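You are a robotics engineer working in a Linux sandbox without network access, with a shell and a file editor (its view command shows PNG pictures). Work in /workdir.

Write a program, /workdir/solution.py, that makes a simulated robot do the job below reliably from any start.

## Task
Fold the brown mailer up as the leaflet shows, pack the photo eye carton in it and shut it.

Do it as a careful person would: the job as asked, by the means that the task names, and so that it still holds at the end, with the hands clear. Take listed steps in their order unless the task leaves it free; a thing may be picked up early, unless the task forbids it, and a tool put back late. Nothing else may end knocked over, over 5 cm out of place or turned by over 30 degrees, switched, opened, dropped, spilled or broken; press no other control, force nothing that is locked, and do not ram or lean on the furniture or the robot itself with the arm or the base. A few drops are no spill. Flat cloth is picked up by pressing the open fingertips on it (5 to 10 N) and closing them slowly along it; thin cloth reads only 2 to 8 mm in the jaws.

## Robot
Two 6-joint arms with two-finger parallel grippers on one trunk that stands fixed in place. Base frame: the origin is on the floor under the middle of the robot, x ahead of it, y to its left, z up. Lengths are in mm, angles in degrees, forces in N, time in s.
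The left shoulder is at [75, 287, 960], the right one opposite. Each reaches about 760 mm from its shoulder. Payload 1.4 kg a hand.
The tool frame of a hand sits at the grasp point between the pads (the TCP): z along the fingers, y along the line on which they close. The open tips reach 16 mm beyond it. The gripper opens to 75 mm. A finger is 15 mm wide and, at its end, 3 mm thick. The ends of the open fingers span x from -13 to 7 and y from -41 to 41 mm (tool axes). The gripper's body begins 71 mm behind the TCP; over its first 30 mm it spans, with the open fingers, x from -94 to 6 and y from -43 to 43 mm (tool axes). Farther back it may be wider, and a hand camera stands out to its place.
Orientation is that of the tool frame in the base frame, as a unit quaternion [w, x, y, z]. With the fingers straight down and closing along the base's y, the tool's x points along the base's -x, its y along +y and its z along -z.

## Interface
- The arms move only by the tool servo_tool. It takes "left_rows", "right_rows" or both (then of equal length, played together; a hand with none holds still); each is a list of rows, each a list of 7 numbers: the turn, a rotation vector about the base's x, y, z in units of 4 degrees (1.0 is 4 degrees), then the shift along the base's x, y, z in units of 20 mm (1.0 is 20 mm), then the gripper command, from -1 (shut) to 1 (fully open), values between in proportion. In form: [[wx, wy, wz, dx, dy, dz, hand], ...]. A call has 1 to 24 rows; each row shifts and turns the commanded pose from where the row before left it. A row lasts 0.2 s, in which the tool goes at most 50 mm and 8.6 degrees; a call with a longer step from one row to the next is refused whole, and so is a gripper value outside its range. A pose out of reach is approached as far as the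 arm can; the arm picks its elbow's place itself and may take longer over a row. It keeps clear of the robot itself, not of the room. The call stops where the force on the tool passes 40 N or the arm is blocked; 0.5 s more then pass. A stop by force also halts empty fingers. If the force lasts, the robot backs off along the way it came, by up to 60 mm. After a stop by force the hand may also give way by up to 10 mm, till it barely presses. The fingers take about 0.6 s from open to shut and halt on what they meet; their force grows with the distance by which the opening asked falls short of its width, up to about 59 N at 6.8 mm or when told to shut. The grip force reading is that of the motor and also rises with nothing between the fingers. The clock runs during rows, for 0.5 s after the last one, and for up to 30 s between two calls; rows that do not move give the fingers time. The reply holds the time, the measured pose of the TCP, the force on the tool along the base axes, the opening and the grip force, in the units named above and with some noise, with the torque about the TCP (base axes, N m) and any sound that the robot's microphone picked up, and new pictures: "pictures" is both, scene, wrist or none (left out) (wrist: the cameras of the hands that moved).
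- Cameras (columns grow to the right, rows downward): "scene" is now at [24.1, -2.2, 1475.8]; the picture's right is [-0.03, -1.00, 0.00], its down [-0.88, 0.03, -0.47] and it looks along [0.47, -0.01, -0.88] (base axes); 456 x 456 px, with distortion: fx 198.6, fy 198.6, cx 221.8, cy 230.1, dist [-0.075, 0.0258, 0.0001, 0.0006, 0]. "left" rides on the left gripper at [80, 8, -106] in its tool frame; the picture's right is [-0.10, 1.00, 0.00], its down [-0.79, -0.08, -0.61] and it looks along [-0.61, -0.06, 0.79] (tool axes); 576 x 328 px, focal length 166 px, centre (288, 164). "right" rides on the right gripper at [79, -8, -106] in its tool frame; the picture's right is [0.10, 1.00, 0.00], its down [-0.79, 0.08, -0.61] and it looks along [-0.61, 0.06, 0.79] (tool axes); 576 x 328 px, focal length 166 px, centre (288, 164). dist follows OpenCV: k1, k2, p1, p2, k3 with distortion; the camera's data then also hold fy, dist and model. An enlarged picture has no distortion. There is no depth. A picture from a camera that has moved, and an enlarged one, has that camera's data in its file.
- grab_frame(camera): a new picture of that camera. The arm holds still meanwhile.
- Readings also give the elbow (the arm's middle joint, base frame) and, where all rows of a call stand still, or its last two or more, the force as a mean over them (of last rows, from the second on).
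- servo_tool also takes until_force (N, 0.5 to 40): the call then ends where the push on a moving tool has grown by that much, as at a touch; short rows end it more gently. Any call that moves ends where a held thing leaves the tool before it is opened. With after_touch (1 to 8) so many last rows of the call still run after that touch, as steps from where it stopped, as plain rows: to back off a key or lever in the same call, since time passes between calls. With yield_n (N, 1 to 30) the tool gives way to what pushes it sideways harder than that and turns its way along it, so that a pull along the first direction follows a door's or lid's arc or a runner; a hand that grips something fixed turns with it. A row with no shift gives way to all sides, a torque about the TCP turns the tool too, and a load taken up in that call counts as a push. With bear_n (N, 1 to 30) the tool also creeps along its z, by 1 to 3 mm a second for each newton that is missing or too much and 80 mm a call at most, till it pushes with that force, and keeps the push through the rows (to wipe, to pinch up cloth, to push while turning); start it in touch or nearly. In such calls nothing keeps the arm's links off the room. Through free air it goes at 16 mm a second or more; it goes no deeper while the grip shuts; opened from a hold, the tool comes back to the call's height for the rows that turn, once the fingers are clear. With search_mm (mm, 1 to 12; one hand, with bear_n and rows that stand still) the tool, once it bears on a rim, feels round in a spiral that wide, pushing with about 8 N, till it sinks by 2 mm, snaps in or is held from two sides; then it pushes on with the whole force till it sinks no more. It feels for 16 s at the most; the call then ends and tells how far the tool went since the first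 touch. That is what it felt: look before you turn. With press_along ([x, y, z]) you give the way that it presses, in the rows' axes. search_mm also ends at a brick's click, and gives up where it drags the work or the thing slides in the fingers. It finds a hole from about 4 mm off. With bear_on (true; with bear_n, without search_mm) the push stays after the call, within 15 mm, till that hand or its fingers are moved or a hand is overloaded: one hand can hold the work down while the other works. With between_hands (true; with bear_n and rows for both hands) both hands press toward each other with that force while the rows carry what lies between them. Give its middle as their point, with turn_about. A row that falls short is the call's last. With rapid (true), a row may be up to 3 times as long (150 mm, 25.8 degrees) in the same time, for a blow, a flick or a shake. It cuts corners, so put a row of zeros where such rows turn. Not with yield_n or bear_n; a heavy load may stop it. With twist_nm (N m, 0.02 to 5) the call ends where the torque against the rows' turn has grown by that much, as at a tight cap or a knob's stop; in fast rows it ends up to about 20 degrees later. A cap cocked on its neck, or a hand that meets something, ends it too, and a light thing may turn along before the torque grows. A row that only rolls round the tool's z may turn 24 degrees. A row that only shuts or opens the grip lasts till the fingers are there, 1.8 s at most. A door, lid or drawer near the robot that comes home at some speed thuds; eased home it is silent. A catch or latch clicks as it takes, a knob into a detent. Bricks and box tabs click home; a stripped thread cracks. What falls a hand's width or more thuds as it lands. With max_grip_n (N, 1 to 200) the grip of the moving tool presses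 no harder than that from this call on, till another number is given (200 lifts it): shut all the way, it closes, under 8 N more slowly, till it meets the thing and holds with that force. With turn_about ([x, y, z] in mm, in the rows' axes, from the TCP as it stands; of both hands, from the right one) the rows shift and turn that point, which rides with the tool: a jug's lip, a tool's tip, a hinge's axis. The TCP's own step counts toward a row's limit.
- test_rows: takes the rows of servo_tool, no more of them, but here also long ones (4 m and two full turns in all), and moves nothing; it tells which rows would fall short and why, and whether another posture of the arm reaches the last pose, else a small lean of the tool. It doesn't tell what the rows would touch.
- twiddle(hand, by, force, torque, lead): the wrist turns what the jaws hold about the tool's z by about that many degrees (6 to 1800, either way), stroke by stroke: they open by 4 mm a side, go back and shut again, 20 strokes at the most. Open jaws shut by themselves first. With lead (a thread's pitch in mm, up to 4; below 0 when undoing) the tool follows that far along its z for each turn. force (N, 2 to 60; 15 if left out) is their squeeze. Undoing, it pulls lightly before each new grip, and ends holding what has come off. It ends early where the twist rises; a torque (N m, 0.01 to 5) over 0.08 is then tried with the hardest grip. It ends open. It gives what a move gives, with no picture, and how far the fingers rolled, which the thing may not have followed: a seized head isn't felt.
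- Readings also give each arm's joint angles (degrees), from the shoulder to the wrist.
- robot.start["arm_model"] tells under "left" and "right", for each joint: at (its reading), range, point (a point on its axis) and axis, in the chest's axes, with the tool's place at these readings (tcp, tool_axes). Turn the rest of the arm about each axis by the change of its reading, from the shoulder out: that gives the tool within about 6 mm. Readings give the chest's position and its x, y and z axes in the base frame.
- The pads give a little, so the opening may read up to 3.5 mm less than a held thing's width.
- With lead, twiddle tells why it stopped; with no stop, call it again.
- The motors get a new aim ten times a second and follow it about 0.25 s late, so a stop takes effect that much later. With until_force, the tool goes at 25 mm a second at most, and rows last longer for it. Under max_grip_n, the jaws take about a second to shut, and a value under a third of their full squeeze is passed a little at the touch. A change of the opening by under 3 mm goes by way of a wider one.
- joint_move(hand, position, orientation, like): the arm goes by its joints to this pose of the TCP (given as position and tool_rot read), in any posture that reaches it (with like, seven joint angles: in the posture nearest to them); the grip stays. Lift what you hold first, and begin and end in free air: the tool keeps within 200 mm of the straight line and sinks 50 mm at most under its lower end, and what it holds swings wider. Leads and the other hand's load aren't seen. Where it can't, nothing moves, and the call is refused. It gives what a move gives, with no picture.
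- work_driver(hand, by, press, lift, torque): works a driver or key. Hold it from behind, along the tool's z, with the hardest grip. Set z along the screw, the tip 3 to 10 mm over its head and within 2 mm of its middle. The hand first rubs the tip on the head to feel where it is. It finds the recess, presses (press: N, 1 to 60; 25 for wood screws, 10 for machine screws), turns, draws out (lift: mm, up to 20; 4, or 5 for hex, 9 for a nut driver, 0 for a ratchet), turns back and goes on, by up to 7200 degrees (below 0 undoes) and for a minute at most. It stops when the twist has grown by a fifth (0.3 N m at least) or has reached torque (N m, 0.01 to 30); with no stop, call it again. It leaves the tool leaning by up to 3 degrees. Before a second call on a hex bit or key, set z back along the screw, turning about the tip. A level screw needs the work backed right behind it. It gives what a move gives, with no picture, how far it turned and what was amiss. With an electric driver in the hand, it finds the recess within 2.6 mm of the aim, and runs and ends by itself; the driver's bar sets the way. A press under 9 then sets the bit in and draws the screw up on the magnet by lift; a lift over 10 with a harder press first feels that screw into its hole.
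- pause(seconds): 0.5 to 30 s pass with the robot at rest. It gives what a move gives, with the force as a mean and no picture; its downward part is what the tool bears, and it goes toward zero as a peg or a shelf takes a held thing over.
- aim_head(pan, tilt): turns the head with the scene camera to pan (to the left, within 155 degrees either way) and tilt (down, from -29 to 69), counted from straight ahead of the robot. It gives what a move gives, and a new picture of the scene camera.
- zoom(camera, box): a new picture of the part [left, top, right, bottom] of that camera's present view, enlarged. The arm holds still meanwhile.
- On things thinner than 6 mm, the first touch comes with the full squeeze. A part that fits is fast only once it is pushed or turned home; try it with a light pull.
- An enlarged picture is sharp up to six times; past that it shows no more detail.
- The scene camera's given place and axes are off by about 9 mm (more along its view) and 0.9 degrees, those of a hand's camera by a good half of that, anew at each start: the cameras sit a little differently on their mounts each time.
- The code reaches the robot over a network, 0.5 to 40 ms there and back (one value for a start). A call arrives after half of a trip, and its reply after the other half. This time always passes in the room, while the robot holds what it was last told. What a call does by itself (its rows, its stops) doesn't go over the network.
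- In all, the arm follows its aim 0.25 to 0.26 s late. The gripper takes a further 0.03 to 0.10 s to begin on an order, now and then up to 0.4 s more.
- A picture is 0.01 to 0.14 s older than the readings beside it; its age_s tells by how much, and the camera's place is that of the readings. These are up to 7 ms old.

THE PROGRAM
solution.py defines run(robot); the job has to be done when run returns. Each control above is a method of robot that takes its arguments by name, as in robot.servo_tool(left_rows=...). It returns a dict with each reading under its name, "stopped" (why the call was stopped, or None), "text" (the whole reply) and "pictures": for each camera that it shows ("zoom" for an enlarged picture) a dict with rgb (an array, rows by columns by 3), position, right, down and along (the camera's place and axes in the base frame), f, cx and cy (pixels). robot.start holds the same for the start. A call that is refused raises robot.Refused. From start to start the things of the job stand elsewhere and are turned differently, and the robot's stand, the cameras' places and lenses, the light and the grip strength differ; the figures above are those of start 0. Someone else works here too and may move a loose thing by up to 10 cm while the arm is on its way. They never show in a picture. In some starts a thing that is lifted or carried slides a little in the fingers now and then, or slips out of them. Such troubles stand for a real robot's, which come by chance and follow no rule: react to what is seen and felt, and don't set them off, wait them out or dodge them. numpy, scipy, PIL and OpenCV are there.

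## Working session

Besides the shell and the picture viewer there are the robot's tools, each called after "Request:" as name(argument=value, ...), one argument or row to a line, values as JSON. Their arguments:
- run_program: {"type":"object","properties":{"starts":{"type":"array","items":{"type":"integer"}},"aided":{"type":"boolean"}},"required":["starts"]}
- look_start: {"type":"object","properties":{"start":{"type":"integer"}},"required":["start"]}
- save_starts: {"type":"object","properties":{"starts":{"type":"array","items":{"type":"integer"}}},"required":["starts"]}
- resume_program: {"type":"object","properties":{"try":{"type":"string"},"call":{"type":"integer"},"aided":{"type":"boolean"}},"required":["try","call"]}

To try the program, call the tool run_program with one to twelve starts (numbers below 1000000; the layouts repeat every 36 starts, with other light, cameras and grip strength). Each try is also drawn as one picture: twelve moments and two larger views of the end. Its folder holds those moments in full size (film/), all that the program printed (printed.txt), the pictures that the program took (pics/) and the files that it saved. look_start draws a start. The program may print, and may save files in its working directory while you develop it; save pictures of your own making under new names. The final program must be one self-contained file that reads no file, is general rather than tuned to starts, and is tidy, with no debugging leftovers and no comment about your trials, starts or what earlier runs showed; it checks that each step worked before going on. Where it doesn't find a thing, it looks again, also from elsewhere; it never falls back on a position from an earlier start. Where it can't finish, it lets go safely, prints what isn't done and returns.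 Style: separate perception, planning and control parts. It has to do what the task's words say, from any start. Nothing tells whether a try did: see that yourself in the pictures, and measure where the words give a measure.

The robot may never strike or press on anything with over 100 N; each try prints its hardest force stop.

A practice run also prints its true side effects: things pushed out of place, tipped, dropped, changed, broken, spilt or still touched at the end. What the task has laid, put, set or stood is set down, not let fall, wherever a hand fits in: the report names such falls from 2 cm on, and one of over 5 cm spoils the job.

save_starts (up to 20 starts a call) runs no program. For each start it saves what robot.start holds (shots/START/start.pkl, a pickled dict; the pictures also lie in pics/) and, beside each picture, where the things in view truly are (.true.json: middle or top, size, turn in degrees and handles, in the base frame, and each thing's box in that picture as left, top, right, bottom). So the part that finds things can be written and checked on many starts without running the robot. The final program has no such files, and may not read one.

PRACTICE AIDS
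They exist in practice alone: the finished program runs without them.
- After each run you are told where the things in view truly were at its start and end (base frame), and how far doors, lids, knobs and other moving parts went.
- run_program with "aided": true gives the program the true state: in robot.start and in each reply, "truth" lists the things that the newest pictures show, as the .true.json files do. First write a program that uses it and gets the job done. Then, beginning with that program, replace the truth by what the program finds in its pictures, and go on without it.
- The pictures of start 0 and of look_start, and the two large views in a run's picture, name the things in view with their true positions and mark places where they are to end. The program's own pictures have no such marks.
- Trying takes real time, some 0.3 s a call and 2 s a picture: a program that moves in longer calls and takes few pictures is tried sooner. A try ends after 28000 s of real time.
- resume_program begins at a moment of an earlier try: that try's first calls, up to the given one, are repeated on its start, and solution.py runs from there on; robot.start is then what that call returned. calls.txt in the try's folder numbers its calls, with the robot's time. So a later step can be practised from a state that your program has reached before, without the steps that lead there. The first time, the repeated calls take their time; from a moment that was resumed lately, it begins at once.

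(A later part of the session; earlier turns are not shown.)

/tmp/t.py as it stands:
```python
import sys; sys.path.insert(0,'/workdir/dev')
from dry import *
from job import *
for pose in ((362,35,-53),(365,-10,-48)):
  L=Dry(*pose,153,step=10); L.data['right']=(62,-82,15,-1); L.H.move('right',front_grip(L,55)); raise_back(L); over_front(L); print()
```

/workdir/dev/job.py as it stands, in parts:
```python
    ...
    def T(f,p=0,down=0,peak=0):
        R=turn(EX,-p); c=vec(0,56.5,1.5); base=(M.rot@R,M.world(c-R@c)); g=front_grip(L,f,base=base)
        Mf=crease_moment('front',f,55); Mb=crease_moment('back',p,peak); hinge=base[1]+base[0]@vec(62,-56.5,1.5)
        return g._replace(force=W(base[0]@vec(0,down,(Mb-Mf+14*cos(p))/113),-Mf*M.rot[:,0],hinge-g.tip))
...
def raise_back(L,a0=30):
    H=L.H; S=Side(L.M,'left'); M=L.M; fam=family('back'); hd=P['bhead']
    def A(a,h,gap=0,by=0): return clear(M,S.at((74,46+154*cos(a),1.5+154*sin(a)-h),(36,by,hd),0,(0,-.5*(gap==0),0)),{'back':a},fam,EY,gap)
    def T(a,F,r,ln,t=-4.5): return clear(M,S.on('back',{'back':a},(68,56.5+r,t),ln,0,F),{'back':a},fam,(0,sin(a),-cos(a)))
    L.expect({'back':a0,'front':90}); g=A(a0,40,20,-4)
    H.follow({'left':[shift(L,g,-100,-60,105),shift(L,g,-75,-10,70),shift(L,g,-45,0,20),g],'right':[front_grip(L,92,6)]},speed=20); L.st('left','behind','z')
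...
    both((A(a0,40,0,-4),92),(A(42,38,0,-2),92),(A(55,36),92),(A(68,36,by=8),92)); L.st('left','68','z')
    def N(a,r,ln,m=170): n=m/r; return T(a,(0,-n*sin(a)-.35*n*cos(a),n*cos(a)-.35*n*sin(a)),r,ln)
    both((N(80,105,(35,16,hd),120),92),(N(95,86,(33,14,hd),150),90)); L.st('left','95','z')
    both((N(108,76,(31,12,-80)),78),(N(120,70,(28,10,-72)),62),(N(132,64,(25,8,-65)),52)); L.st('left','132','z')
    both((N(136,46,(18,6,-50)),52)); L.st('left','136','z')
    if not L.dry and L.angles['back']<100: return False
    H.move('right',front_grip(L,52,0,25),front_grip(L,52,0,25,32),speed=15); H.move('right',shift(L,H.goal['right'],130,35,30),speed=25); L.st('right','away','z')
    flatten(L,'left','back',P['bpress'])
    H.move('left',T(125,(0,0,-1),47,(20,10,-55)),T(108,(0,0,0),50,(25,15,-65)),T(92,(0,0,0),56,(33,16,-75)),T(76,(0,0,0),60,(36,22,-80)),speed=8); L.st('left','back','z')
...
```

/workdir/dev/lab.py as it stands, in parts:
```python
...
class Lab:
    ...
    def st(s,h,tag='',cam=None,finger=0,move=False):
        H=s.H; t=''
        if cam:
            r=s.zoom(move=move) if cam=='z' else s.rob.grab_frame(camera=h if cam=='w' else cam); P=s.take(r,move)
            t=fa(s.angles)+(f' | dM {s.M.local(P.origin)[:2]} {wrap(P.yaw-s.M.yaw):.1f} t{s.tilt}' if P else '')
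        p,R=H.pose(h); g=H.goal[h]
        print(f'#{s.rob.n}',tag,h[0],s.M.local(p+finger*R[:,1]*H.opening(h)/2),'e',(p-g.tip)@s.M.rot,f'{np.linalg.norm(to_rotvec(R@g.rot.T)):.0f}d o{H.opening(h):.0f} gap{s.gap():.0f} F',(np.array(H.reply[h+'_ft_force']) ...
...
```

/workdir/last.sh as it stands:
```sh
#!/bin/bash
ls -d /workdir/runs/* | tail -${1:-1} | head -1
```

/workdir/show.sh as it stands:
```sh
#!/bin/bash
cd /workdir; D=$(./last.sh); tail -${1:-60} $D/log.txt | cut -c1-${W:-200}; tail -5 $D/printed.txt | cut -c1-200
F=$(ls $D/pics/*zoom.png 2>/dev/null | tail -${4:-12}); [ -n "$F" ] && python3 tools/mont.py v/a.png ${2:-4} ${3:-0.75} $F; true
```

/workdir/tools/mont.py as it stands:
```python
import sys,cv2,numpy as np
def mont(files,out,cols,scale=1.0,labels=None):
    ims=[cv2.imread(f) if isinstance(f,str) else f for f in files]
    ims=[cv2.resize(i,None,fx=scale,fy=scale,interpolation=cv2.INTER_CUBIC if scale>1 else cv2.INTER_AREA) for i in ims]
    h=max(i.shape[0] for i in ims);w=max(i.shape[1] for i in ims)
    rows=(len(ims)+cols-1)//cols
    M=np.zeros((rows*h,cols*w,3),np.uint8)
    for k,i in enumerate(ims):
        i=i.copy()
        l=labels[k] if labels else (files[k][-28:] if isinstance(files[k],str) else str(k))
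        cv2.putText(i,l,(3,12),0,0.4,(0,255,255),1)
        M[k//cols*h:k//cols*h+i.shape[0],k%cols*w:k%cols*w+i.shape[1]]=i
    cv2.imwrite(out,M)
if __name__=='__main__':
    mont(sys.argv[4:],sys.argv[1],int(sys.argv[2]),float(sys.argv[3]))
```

Request:
resume_program(
  try="runs/063_start14",
  call=100,
  aided=true,
)

```text
start 14: the program ran to its end; ended at 165 s after 11 calls; force stops 0; side effects: mailer front is still touched; mailer back is still touched; mailer lid is still touched; picture: runs/068_start14/film.png
truly, at the start (base frame, mm): brown mailer middle [382.0, 86.0, 731.0], turned -81.0 degrees; photo eye carton middle [549.0, -175.0, 743.0], turned 117.0 degrees; brown mailer inside top [386.0, 86.0, 733.0], turned -81.0 degrees; brown mailer left front ear middle [283.0, 185.0, 731.0], turned to -0.0 degrees (shut 90.0, open 0.0); brown mailer front wall middle [301.0, 72.0, 731.0], turned to 0.0 degrees (shut 90.0, open 0.0); brown mailer left outer wall middle [363.0, 204.0, 731.0], turned to -0.0 degrees (shut 90.0, open 0.0); brown mailer left wall top middle [358.0, 233.0, 731.0], turned to 0.0 degrees (shut 90.0, open 0.0); brown mailer left inner wall middle [353.0, 262.0, 731.0], turned to 0.0 degrees (shut 90.0, open 0.0); brown mailer left back ear middle [444.0, 212.0, 731.0], turned to 0.0 degrees (shut 90.0, open 0.0); brown mailer back wall middle [465.0, 99.0, 731.0], turned to -0.0 degrees (shut 90.0, open 0.0); brown mailer right front ear middle [321.0, -41.0, 731.0], turned to -0.0 degrees (shut 90.0, open 0.0); brown mailer right outer wall middle [402.0, -33.0, 731.0], turned to -0.0 degrees (shut 90.0, open 0.0); brown mailer left lid wing middle [529.0, 212.0, 731.0], turned to 0.0 degrees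 (shut 90.0, open 0.0); brown mailer right wall top middle [407.0, -62.0, 731.0], turned to 0.0 degrees (shut 90.0, open 0.0); brown mailer right back ear middle [482.0, -14.0, 731.0], turned to 0.0 degrees (shut 90.0, open 0.0); brown mailer lid middle [545.0, 112.0, 731.0], turned to -0.0 degrees (shut 90.0, open 0.0)
truly, at the end (base frame, mm): brown mailer middle [364.0, 34.0, 750.0], turned -47.0 degrees; photo eye carton middle [549.0, -175.0, 743.0], turned 117.0 degrees; brown mailer inside top [366.0, 36.0, 753.0], turned -47.0 degrees; brown mailer left back ear middle [320.0, 150.0, 793.0], turned to 0.3 degrees (shut 90.0, open 0.0); brown mailer right front ear middle [392.0, -97.0, 751.0], turned to -0.6 degrees (shut 90.0, open 0.0); brown mailer front wall middle [313.0, -14.0, 752.0], turned to 69.9 degrees (shut 90.0, open 0.0); brown mailer back wall middle [399.0, 67.0, 795.0], turned to 82.8 degrees (shut 90.0, open 0.0); brown mailer left outer wall middle [282.0, 121.0, 751.0], turned to 1.3 degrees (shut 90.0, open 0.0); brown mailer right outer wall middle [446.0, -54.0, 751.0], turned to 2.3 degrees (shut 90.0, open 0.0); brown mailer left wall top middle [261.0, 143.0, 751.0], turned to 0.2 degrees (shut 90.0, open 0.0); brown mailer left lid wing middle [315.0, 127.0, 875.0], turned to 0.4 degrees (shut 90.0, open 0.0); brown mailer right wall top middle [466.0, -76.0, 752.0], turned to 0.3 degrees (shut 90.0, open 0.0); brown mailer lid middle [385.0, 53.0, 874.0], turned to 2.9 degrees (shut 90.0, open 0.0); brown mailer left inner wall middle [241.0, 164.0, 752.0], turned to -0.0 degrees (shut 90.0, open 0.0); brown mailer right inner wall middle [486.0, -97.0, 753.0], turned to -0.0 degrees (shut 90.0, open 0.0); brown mailer left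 front ear middle [235.0, 70.0, 751.0], turned to 0.1 degrees (shut 90.0, open 0.0)
truly, parts that move: brown mailer left front ear turns from 90 (shut) to 0 (open) degrees: -0 at the start, -0 to 0.1 on the way, 0.1 at the end; brown mailer front wall turns from 90 (shut) to 0 (open) degrees: 0 at the start, 0 to 100.2 on the way, 69.9 at the end; brown mailer left outer wall turns from 90 (shut) to 0 (open) degrees: -0 at the start, -0 to 1.3 on the way, 1.3 at the end; brown mailer left wall top turns from 90 (shut) to 0 (open) degrees: 0 at the start, 0 to 0.2 on the way, 0.2 at the end; brown mailer left inner wall turns from 90 (shut) to 0 (open) degrees: 0 at the start, 0 to 0 on the way, -0 at the end; brown mailer left back ear turns from 90 (shut) to 0 (open) degrees: 0 at the start, 0 to 0.3 on the way, 0.3 at the end; brown mailer back wall turns from 90 (shut) to 0 (open) degrees: -0 at the start, -0 to 82.8 on the way, 82.8 at the end; brown mailer right front ear turns from 90 (shut) to 0 (open) degrees: -0 at the start, -1 to -0 on the way, -0.6 at the end
```

```bash
cd /workdir; rm -f v/a.png; W=200 ./show.sh 40 4 0.55 8
```

```text
#103 behind l [-75.4 215.7  35.4] e [-1.4 -5.7 -3.1] 1d o0 gap205 F [-3. -4.  2.] Ro=2 B=31 F=90 | dM [ 0.4 -0.6] 0.6 t2
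#105 68 l [-74.  123.2 107.2] e [-0.   3.5 -1.1] 1d o0 gap156 F [ 0.  3. -2.] Ro=2 B=62 F=91 lid=5 | dM [ 0.2 -0.7] 0.6 t1
#107 95 l [-70.3  58.4  85.1] e [-2.3  2.  -2.8] 1d o0 gap125 F [ 1.  6. -1.] Ro=2 B=78 F=100 lid=3 | dM [-0.4 -3.6] 1.4 t11
#109 132 l [-70.1  37.5  50.7] e [-2.1 20.5 -1.3] 4d o0 gap170 F [-6.  5.  5.] Ro=2 B=66 F=81 lid=2 | dM [ -1.3 -13.6] 2.9 t29
#111 136 l [-70.5  45.1  32.7] e [-2.5 18.5 -3.9] 4d o0 gap167 F [-4.  5.  4.] Ro=2 B=83 F=70 lid=3 | dM [-1.5 -9.5] 2.8 t19
```

```bash
cd /workdir; python3 - <<'E'
s=open('dev/job.py').read()
a=s.index("    both((N(80"); b=s.index("    if not L.dry and L.angles['back']<100")
s=s[:a]+'''    both((N(76,95,(35,26,-70),80),92),(N(82,66,(33,38,-50),110),92),(N(95,52,(32,42,-35),150),88)); L.st('left','95','z')
    both((N(108,48,(28,38,-35)),75),(N(120,47,(24,32,-35)),60),(N(134,47,(18,22,-35),185),52)); L.st('left','134','z')
'''+s[b:]
s=s.replace("T(125,(0,0,-1),47,(20,10,-55)),T(108,(0,0,0),50,(25,15,-65))","T(125,(0,0,-1),47,(18,18,-40)),T(108,(0,0,0),50,(25,20,-60))").replace("T(92,(0,0,0),56,(33,16,-75))","T(92,(0,0,0),56,(33,22,-72))")
open('dev/job.py','w').write(s)
E
python3 /tmp/t.py | head -7
```

```text
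behind     *lleaf8
68         *lleaf14
95         *lcard6flap
back       *lcard2lid
off        *lst5 *lcard4Lw
hold       lst36 lcard13Lw
138        *rcard-6flapTraceback (most recent call last):
  File "/tmp/t.py", line 5, in <module>
    L=Dry(*pose,153,step=10); L.data['right']=(62,-82,15,-1); L.H.move('right',front_grip(L,55)); raise_back(L); over_front(L); print()
                                                                                                                 ~~~~~~~~~~^^^
  File "/workdir/dev/job.py", line 74, in over_front
    flatten(L,h,'front',P['fpress'])
    ~~~~~~~^^^^^^^^^^^^^^^^^^^^^^^^^
  File "/workdir/dev/job.py", line 66, in flatten
    H.move(h,U(144,20),U(157,32),Goal(),speed=5); L.st(h,f'pressed {H.goal[h].force[2]:.0f}','z'); H.move(h,U(142,5))
                                                  ~~~~^^^^^^^^^^^^^^^^^^^^^^^^^^^^^^^^^^^^^^^^^^^
  File "/workdir/dev/dry.py", line 60, in st
    if not s.quiet and r and min(r.values())<2: print(f'{tag:10s}',' '.join(f"{'*' if r[k]<1 else ''}{k}{v[0]:.0f}{v[1]}" for k,v in s.H.m.items() if r[k]<(1.8 if 'fin' in k else 2)))
                                                ~~~~~^^^^^^^^^^^^^^^^^^^^^^^^^^^^^^^^^^^^^^^^^^^^^^^^^^^^^^^^^^^^^^^^^^^^^^^^^^^^^^^^^^^^^^^^^^^^^^^^^^^^^^^^^^^^^^^^^^^^^^^^^^^^^^^^^^
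  File "/workdir/dev/lab.py", line 8, in print
    builtins.print(*a,**k,file=_f[0],flush=True)
    ~~~~~~~~~~~~~~^^^^^^^^^^^^^^^^^^^^^^^^^^^^^^
BrokenPipeError: [Errno 32] Broken pipe
Exception ignored on flushing sys.stdout:
BrokenPipeError: [Errno 32] Broken pipe
```

Request:
resume_program(
  try="runs/063_start14",
  call=100,
  aided=true,
)

```text
start 14: the program ran to its end; ended at 208 s after 44 calls; force stops 0; side effects: mailer lid is still touched; picture: runs/069_start14/film.png
truly, at the start (base frame, mm): brown mailer middle [382.0, 86.0, 731.0], turned -81.0 degrees; photo eye carton middle [549.0, -175.0, 743.0], turned 117.0 degrees; brown mailer inside top [386.0, 86.0, 733.0], turned -81.0 degrees; brown mailer left front ear middle [283.0, 185.0, 731.0], turned to -0.0 degrees (shut 90.0, open 0.0); brown mailer front wall middle [301.0, 72.0, 731.0], turned to 0.0 degrees (shut 90.0, open 0.0); brown mailer left outer wall middle [363.0, 204.0, 731.0], turned to -0.0 degrees (shut 90.0, open 0.0); brown mailer left wall top middle [358.0, 233.0, 731.0], turned to 0.0 degrees (shut 90.0, open 0.0); brown mailer left inner wall middle [353.0, 262.0, 731.0], turned to 0.0 degrees (shut 90.0, open 0.0); brown mailer left back ear middle [444.0, 212.0, 731.0], turned to 0.0 degrees (shut 90.0, open 0.0); brown mailer back wall middle [465.0, 99.0, 731.0], turned to -0.0 degrees (shut 90.0, open 0.0); brown mailer right front ear middle [321.0, -41.0, 731.0], turned to -0.0 degrees (shut 90.0, open 0.0); brown mailer right outer wall middle [402.0, -33.0, 731.0], turned to -0.0 degrees (shut 90.0, open 0.0); brown mailer left lid wing middle [529.0, 212.0, 731.0], turned to 0.0 degrees (shut 90.0, open 0.0); brown mailer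 right wall top middle [407.0, -62.0, 731.0], turned to 0.0 degrees (shut 90.0, open 0.0); brown mailer right back ear middle [482.0, -14.0, 731.0], turned to 0.0 degrees (shut 90.0, open 0.0); brown mailer lid middle [545.0, 112.0, 731.0], turned to -0.0 degrees (shut 90.0, open 0.0)
truly, at the end (base frame, mm): brown mailer middle [377.0, -104.0, 731.0], turned 56.0 degrees; photo eye carton middle [576.0, -188.0, 743.0], turned 110.0 degrees; brown mailer inside top [374.0, -102.0, 733.0], turned 56.0 degrees; brown mailer lid middle [313.0, -62.0, 837.0], turned to 2.2 degrees (shut 90.0, open 0.0); brown mailer back wall middle [325.0, -70.0, 758.0], turned to 77.9 degrees (shut 90.0, open 0.0); brown mailer left lid wing middle [257.0, -146.0, 839.0], turned to 1.4 degrees (shut 90.0, open 0.0); brown mailer right lid wing middle [369.0, 22.0, 839.0], turned to 1.2 degrees (shut 90.0, open 0.0); brown mailer front wall middle [438.0, -145.0, 752.0], turned to 50.1 degrees (shut 90.0, open 0.0); brown mailer left back ear middle [262.0, -166.0, 756.0], turned to -0.1 degrees (shut 90.0, open 0.0); brown mailer left outer wall middle [310.0, -204.0, 731.0], turned to -0.0 degrees (shut 90.0, open 0.0); brown mailer left front ear middle [374.0, -240.0, 751.0], turned to 0.1 degrees (shut 90.0, open 0.0); brown mailer right back ear middle [389.0, 25.0, 756.0], turned to 0.1 degrees (shut 90.0, open 0.0); brown mailer tuck flap middle [301.0, -54.0, 914.0], turned to 0.0 degrees (shut 90.0, open 0.0); brown mailer left wall top middle [294.0, -229.0, 731.0], turned to 0.2 degrees (shut 90.0, open 0.0); brown mailer left inner wall middle [278.0, -254.0, 732.0], turned to -0.0 degrees (shut 90.0, open 0.0); brown mailer right outer wall middle [443.0, -5.0, 732.0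], turned to 0.0 degrees (shut 90.0, open 0.0)
truly, parts that move: brown mailer left front ear turns from 90 (shut) to 0 (open) degrees: -0 at the start, -0 to 0.1 on the way, 0.1 at the end; brown mailer front wall turns from 90 (shut) to 0 (open) degrees: 0 at the start, 0 to 91 on the way, 50.1 at the end; brown mailer left outer wall turns from 90 (shut) to 0 (open) degrees: -0 at the start, -0 to 0.7 on the way, -0 at the end; brown mailer left wall top turns from 90 (shut) to 0 (open) degrees: 0 at the start, 0 to 0.2 on the way, 0.2 at the end; brown mailer left inner wall turns from 90 (shut) to 0 (open) degrees: 0 at the start, 0 to 0 on the way, -0 at the end; brown mailer left back ear turns from 90 (shut) to 0 (open) degrees: 0 at the start, -0.1 to 0.3 on the way, -0.1 at the end; brown mailer back wall turns from 90 (shut) to 0 (open) degrees: -0 at the start, -0 to 131.6 on the way, 77.9 at the end; brown mailer right front ear turns from 90 (shut) to 0 (open) degrees: -0 at the start, -0.8 to -0 on the way, -0.7 at the end
```

```bash
cd /workdir; rm -f v/a.png; W=200 ./show.sh 40 4 0.55 8
```

```text
#103 behind l [-76.1 215.8  34.8] e [-2.1 -5.6 -3.7] 1d o0 gap206 F [-2. -4.  2.] Ro=2 B=31 F=90 | dM [ 0.4 -0.6] 0.6 t1
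#105 68 l [-74.4 122.8 106.7] e [-0.4  3.1 -1.6] 1d o0 gap156 F [ 1.  3. -2.] Ro=2 B=62 F=91 lid=5 | dM [ 0.2 -0.7] 0.6 t1
#107 95 l [-67.7  62.2  51.8] e [ 0.3  5.7 -1.9] 1d o0 gap150 F [-4.  1.  4.] B=81 F=88 | dM [-0.7 -3.6] 1.9 t0
#109 134 l [-66.1  20.8  40.5] e [ 1.9 -6.3  2.1] 2d o0 gap151 F [4. 3. 2.] B=132 F=52 | dM [-0.7 -3.6] 1.9 t0
#112 away r [197.1 -56.9  80.5] e [ 4.3  3.4 -0.7] 1d o25 gap230 F [-2. -2.  1.] B=131 F=47 | dM [-1.  -3.8] 1.9 t0
r 48 a 132
#114 138 l [-79.9  15.3  22.9] e [-11.   -6.4 -12.2] 2d o0 gap193 F [0. 1. 2.] B=92 F=47 | dM [  4.  -45.6] 16.5 t0
#116 pressed -32 l [-99.4   3.7  -1.7] e [-30.5  -8.3 -22.1] 6d o0 gap184 F [ 2.  3. 18.] B=81 F=47 | dM [ 10.4 -63.4] 21.6 t0
#119 back l [-69.7  79.2  55.1] e [-1.7 -0.  -2.6] 1d o0 gap298 F [-1. -2.  2.] B=70 F=47 | dM [ 13.2 -66.6] 21.1 t0
#121 off l [-90.1 116.7 108.7] e [-1.9  0.4 -1.3] 1d o0 gap192 F [-0.  1.  3.] B=84 F=47 lid=2 | dM [0. 0.] 0.0 t0
== saved 121
   #122 ! None left hand out of reach, approached as far as the arm can: row 6 (row 6: the arm would meet the robot's body; short by 4.0 mm and 0.0 degrees)
   #123 ! None left hand out of reach, approached as far as the arm can: row 1 (row 1: the arm would meet the robot's body; short by 17.0 mm and 2.0 degrees)
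   #124 ! None left hand out of reach, approached as far as the arm can: row 1 (row 1: the arm would meet the robot's body; short by 23.0 mm and 3.0 degrees)
#124 hold l [-49.5  -0.7  78.8] e [0. 0. 0.] 0d o0 gap76 F [-3. -1. 10.] 
   IK! 1 [  72. -118.   70.] [  13.7   17.4  126.6   39.9   60.7 -122.3] -4.3
   IK! 1 [  62. -106.   31.] [  16.8   23.7  129.6   28.9   60.5 -118.7] -0.7
   IK! 1 [  62. -106.   31.] [  16.8   23.7  129.6   28.9   60.5 -118.7] -0.7
   IK! 1 [  62. -106.   31.] [  16.8   23.7  129.6   28.9   60.5 -118.7] -0.7
   IK! 1 [  62. -106.   31.] [  16.8   23.7  129.6   28.9   60.5 -118.7] -0.7
#131 before r [  61.8 -108.5   29.1] e [-0.2 -2.5 -1.9] 3d o0 gap32 F [-2.  0.  1.] B=122 Lw=2 F=47 lid=-2 flap=-5 | dM [ 32.3 -11. ] 3.5 t0
#133 70 r [ 64.6 -71.7  41.9] e [ 2.6  6.2 -0.8] 2d o0 gap13 F [-0. -0. -2.] B=113 F=50 lid=4 | dM [11.   3.6] 25.4 t10
#135 100 r [ 64.8 -39.5  49.8] e [ 2.8 13.8  1.2] 4d o0 gap8 F [-2. -2.  1.] B=79 F=50 lid=2 | dM [ 80.5 -52.5] 75.6 t0
#137 128 r [ 67.9 -15.7  40.6] e [ 5.9 14.9  1. ] 4d o0 gap7 F [-1. -5.  1.] B=78 F=50 lid=2 | dM [ 80.6 -52.2] 75.4 t0
r 57 a 136
#139 138 r [ 73.2 -13.5  27.5] e [  5.3   2.3 -13.3] 3d o0 gap13 F [-0. -3.  0.] B=76 F=50 lid=2 | dM [ 84.6 -36.4] 83.4 t0
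#141 pressed -32 r [ 73.8 -12.2   3.2] e [  5.9  -7.7 -20.4] 2d o0 gap24 F [ 0. -8. 24.] B=71 F=50 lid=8 | dM [ 84.2 -35.7] 83.5 t0
#144 off r [-31.7  10.6  76.8] e [-1.3 -0.2 -4.2] 2d o0 gap24 F [-0. -0. -2.] B=78 F=50 lid=2 | dM [0. 0.] 0.0 t0
== saved 144
```

```bash
cd /workdir; wc -l src/* dev/*.py; cat solution.py; cat show.sh
```

```text
REVISED LAW: unbroken crease stiff (~15Nmm/deg/180mm, breaks at ~12deg/180Nmm), broken crease SOFT k~1.44 (0.008/mm), friction ~3deg, rest~.6*(max-24)+3.5 ; lid crease stays straight when pushing lid. 134->63, 91->32 (gravity). Pitch trick works (run 050), push over works (051) but floor tips unless tip slides toward hinge.
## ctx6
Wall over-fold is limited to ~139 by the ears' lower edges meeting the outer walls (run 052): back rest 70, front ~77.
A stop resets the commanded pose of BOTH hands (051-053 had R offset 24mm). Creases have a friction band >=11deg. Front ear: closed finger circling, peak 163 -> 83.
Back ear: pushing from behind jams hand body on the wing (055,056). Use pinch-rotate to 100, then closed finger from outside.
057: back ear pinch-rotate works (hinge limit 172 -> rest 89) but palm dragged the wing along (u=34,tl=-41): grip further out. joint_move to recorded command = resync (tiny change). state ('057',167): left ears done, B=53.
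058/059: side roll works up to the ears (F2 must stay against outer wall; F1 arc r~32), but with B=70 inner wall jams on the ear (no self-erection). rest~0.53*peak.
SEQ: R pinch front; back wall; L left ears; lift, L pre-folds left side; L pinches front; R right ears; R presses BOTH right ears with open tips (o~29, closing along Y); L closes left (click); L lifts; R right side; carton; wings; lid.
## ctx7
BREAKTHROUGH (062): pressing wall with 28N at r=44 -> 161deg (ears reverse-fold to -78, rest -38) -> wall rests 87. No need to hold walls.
    91 src/a_geom.py
   108 src/b_card.py
   142 src/c_arm.py
   117 src/d_see.py
    52 src/e_plan.py
   127 src/f_ctl.py
   131 dev/base.py
    48 dev/card.py
    64 dev/ctl.py
    71 dev/dry.py
    77 dev/job.py
   248 dev/lab.py
    40 dev/opt.py
   637 dev/sol.py
    50 dev/vis.py
  2003 total
import sys; sys.path.insert(0,'/workdir/dev')
from job import *
def run(robot):
    L=Lab(robot,'063',100); H=L.H
    if raise_back(L): L.save(); over_front(L); L.save()
#!/bin/bash
cd /workdir; D=$(./last.sh); tail -${1:-60} $D/log.txt | cut -c1-${W:-200}; tail -5 $D/printed.txt | cut -c1-200
F=$(ls $D/pics/*zoom.png 2>/dev/null | tail -${4:-12}); [ -n "$F" ] && python3 tools/mont.py v/a.png ${2:-4} ${3:-0.75} $F; true
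```

```bash
cd /workdir; cat dev/job.py
```

```text
from lab import *
P=dict(X=62,ln=15,xs=-1,tilt=35,az=5,el=52,roll=72,fpush=(22,-22,-15,62),fhold=(25,-12,5),bhead=-85,bpress=(5,2,-30),fpress=(18,-5,-28))
def strong(L,h,g): return g._replace(force=L.H.arms[h].bearable(g,g.force))
def shift(L,g,*v): return g._replace(tip=g.tip+L.M.rot@vec(*v))
def hold(L,h,p,ln,F=18,up=40):
    H=L.H; S=Side(L.M,h)
    H.move(h,S.at((*p,up+40),ln),S.at((*p,14),ln),speed=25); H.settle(h,2); H.move(h,S.at((*p,2),ln),speed=6); H.move(h,strong(L,h,S.at((*p,2),ln,0,(0,0,-F)))); L.st(h,'hold')
def front_grip(L,f,down=0,o=0,r=0,base=None,h='right'):
    x,y,ln,xs=L.data[h]; s=SIGN[h]
    return tag(grip(L.M,{'front':f},'front',(x*s,y-r),ln*s,xs*s,o,W((0,0,-down)),base),{'front':f})
def carry(L,T,f,lift=4,h='right'):
    H=L.H; M0=L.M; way=[]
    for u in np.linspace(0,1,5):
        L.M=Place(*(M0.values()+(T.values()-M0.values())*u)); g=front_grip(L,f,h=h); way.append(g._replace(tip=g.tip+EZ*lift))
    L.expect(skip=NAMES); H.move(h,*way,speed=8,spin=3); H.move(h,front_grip(L,f,6,h=h),speed=3); L.st(h,'carried','z',move=True)
def scoop(L):
    H=L.H; M=L.M; h='right'; X,tilt=P['X'],P['tilt']; L.data[h]=(X,-82,P['ln'],P['xs'])
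    hold(L,'left',(30,-30),(22,8,0)); L.expect(skip=family('front'))
    def g(a,e,o,F=0,out=0):
        rot,sh=frame(M,{'front':a},'front'); edge=sh+rot@vec(X,-109.3-out,-1.5)
        down=M.rot@vec(0,sin(tilt),-cos(tilt)); inw=M.rot@vec(0,cos(tilt),sin(tilt))
        return Goal(edge+down*e+inw*o/2,front_grip(L,90-tilt).rot,o,W(inw*F+rot[:,2]*F*.3))
    H.move(h,g(0,-60,75,0,12),g(0,-10,75,0,12),speed=35); H.settle(h,1.5)
    H.move(h,g(0,18,75,0,10),g(0,18,75,0,0),speed=6)
    H.move(h,g(6,18,75,1.3),g(12,18,75,2.5),g(20,19,75,3),g(28,20,70,3),g(36,22,60,3),g(45,25,45,3),g(53,30,24,3.5),speed=5)
    H.move(h,front_grip(L,55,0,10,-3)._replace(force=H.goal[h].force*.6),front_grip(L,55,r=-3),Goal(),Goal()); L.st(h,'pinched','z',move=True)
    if not L.dry:
        rot,sh=frame(L.M,{'front':L.angles['front']},'front'); L.data[h]=(*((H.tip(h)-sh)@rot)[:2],P['ln'],P['xs']); print(L.data[h])
    L.expect({'front':55},family('front'))
def pitch(L,top=88):
    H=L.H; M=L.M
    def T(f,p=0,down=0,peak=0):
        R=turn(EX,-p); c=vec(0,56.5,1.5); base=(M.rot@R,M.world(c-R@c)); g=front_grip(L,f,base=base)
        Mf=crease_moment('front',f,55); Mb=crease_moment('back',p,peak); hinge=base[1]+base[0]@vec(62,-56.5,1.5)
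        return g._replace(force=W(base[0]@vec(0,down,(Mb-Mf+14*cos(p))/113),-Mf*M.rot[:,0],hinge-g.tip))
    L.lift('left',10); hold(L,'left',(40,86),(27,25,25),up=10)
    H.move('right',*[T(55-.8*p,p,1.5) for p in (5,15,30,45,60,75,top)],speed=10); L.st('right','pitched','z')
    H.move('right',T(0,70,1,top),T(20,46,1,top),speed=15)
    L.lift('left',10); H.move('left',Side(M,'left').at((150,90,100),(35,10,25)),speed=25)
    H.move('right',*[T(f,p)._replace(force=NO_FORCE) for f,p in ((30,35),(43,20),(55,5))],front_grip(L,62,2),front_grip(L,70,5),speed=12); L.st('right','down','z',move=True)
def clear(M,g,angles,names,way,gap=0):
    Q=M.world(card_points(angles,FINE[np.isin(FINE[:,0],[NAMES.index(k) for k in names])],-1.5)); way=M.rot@vec(*way)
    for k in range(90):
        if hand_gap(g._replace(tip=g.tip+way*k),Q).min()>=-.3: break
    return tag(g._replace(tip=g.tip+way*(k+gap)),angles)
def raise_back(L,a0=30):
    H=L.H; S=Side(L.M,'left'); M=L.M; fam=family('back'); hd=P['bhead']
    def A(a,h,gap=0,by=0): return clear(M,S.at((74,46+154*cos(a),1.5+154*sin(a)-h),(36,by,hd),0,(0,-.5*(gap==0),0)),{'back':a},fam,EY,gap)
    def T(a,F,r,ln,t=-4.5): return clear(M,S.on('back',{'back':a},(68,56.5+r,t),ln,0,F),{'back':a},fam,(0,sin(a),-cos(a)))
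    L.expect({'back':a0,'front':90}); g=A(a0,40,20,-4)
    H.follow({'left':[shift(L,g,-100,-60,105),shift(L,g,-75,-10,70),shift(L,g,-45,0,20),g],'right':[front_grip(L,92,6)]},speed=20); L.st('left','behind','z')
    def both(*rows): H.follow({'left':[g for g,f in rows],'right':[front_grip(L,f,6)._replace(force=W((0,0,-6))-W(g.force[:3]*[1,1,0],arm=(g.tip-front_grip(L,f).tip)*[1,1,0])) for g,f in rows]},speed=10)
    both((A(a0,40,0,-4),92),(A(42,38,0,-2),92),(A(55,36),92),(A(68,36,by=8),92)); L.st('left','68','z')
    def N(a,r,ln,m=170): n=m/r; return T(a,(0,-n*sin(a)-.35*n*cos(a),n*cos(a)-.35*n*sin(a)),r,ln)
    both((N(76,95,(35,26,-70),80),92),(N(82,66,(33,38,-50),110),92),(N(95,52,(32,42,-35),150),88)); L.st('left','95','z')
    both((N(108,48,(28,38,-35)),75),(N(120,47,(24,32,-35)),60),(N(134,47,(18,22,-35),185),52)); L.st('left','134','z')
    if not L.dry and L.angles['back']<100: return False
    H.move('right',front_grip(L,52,0,25),front_grip(L,52,0,25,32),speed=15); H.move('right',shift(L,H.goal['right'],130,35,30),speed=25); L.st('right','away','z')
    flatten(L,'left','back',P['bpress'])
    H.move('left',T(125,(0,0,-1),47,(18,18,-40)),T(108,(0,0,0),50,(25,20,-60)),T(92,(0,0,0),56,(33,22,-72)),T(76,(0,0,0),60,(36,22,-80)),speed=8); L.st('left','back','z')
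    H.move('left',S.at((160,95,80),(30,15,-80)),S.at((150,5,125),(20,0,-70)),S.at((100,-5,110),(25,-10,-10)),speed=20); L.st('left','off','z',move=True); L.expect({'back':88}); return True
def flatten(L,h,wall,ln):
    H=L.H; S=Side(L.M,h); t=PANELS[wall].outward[1]; p=L.M.local(H.tip(h)); r=np.hypot(p[1]*t-56.5,p[2]-1.5); a=bearing((p[1]*t-56.5,p[2]-1.5)); print(f'r {r:.0f} a {a:.0f}') if not L.dry else 0
    U=lambda b,F: tag(strong(L,h,S.at((p[0]*SIGN[h],t*(56.5+r*cos(b)),1.5+r*sin(b)),ln,0,(0,-t*F*.12,-F))),{wall:b+3})
    H.move(h,U(max(a,128),5),U(136,9),speed=5); L.st(h,'138','z')
    H.move(h,U(144,20),U(157,32),Goal(),speed=5); L.st(h,f'pressed {H.goal[h].force[2]:.0f}','z'); H.move(h,U(142,5))
def over_front(L):
    H=L.H; h='right'; S=Side(L.M,h); L.expect({'back':88,'front':45,'left back ear':-38,'right back ear':-38})
    hold(L,'left',(62,14),P['fhold'],up=45); bx,by,hd,X=P['fpush']
    def T(a,F=0,r=44,t=-5): return tag(S.on('front',{'front':a},(X,-56.5-r,t),(bx,by,hd),0,(0,F*sin(a),F*cos(a))),{'front':a})
    H.move(h,S.at((X+10,-118,70),(bx,by,hd)),S.at((X,-106,31),(bx,by,hd)),speed=15); H.settle(h,1.5); L.st(h,'before','z')
    H.move(h,tag(S.at((X,-89,33),(bx,by,hd),0,(0,.3,.2)),{'front':52}),T(70,1.5,46,t=-6),speed=6); L.st(h,'70','z')
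    H.move(h,T(85,2.6,46),T(100,3.4,47),speed=6); L.st(h,'100','z'); H.move(h,T(115,3.8,47),T(128,4,46,t=-3),speed=6); L.st(h,'128','z')
    flatten(L,h,'front',P['fpress'])
    H.move(h,T(120,1),T(100),T(88,t=-12),T(88,0,80,-12),speed=8); L.st(h,'off','z',move=True); L.expect({'front':88,'left front ear':-38,'right front ear':-38})
def overhang(d,x,yaw,over=22):
    v=turn(EZ,yaw)@vec(P['X'],-109.3,0); return x,(d-over)*2**.5-v[0]-v[1]-x,yaw
```

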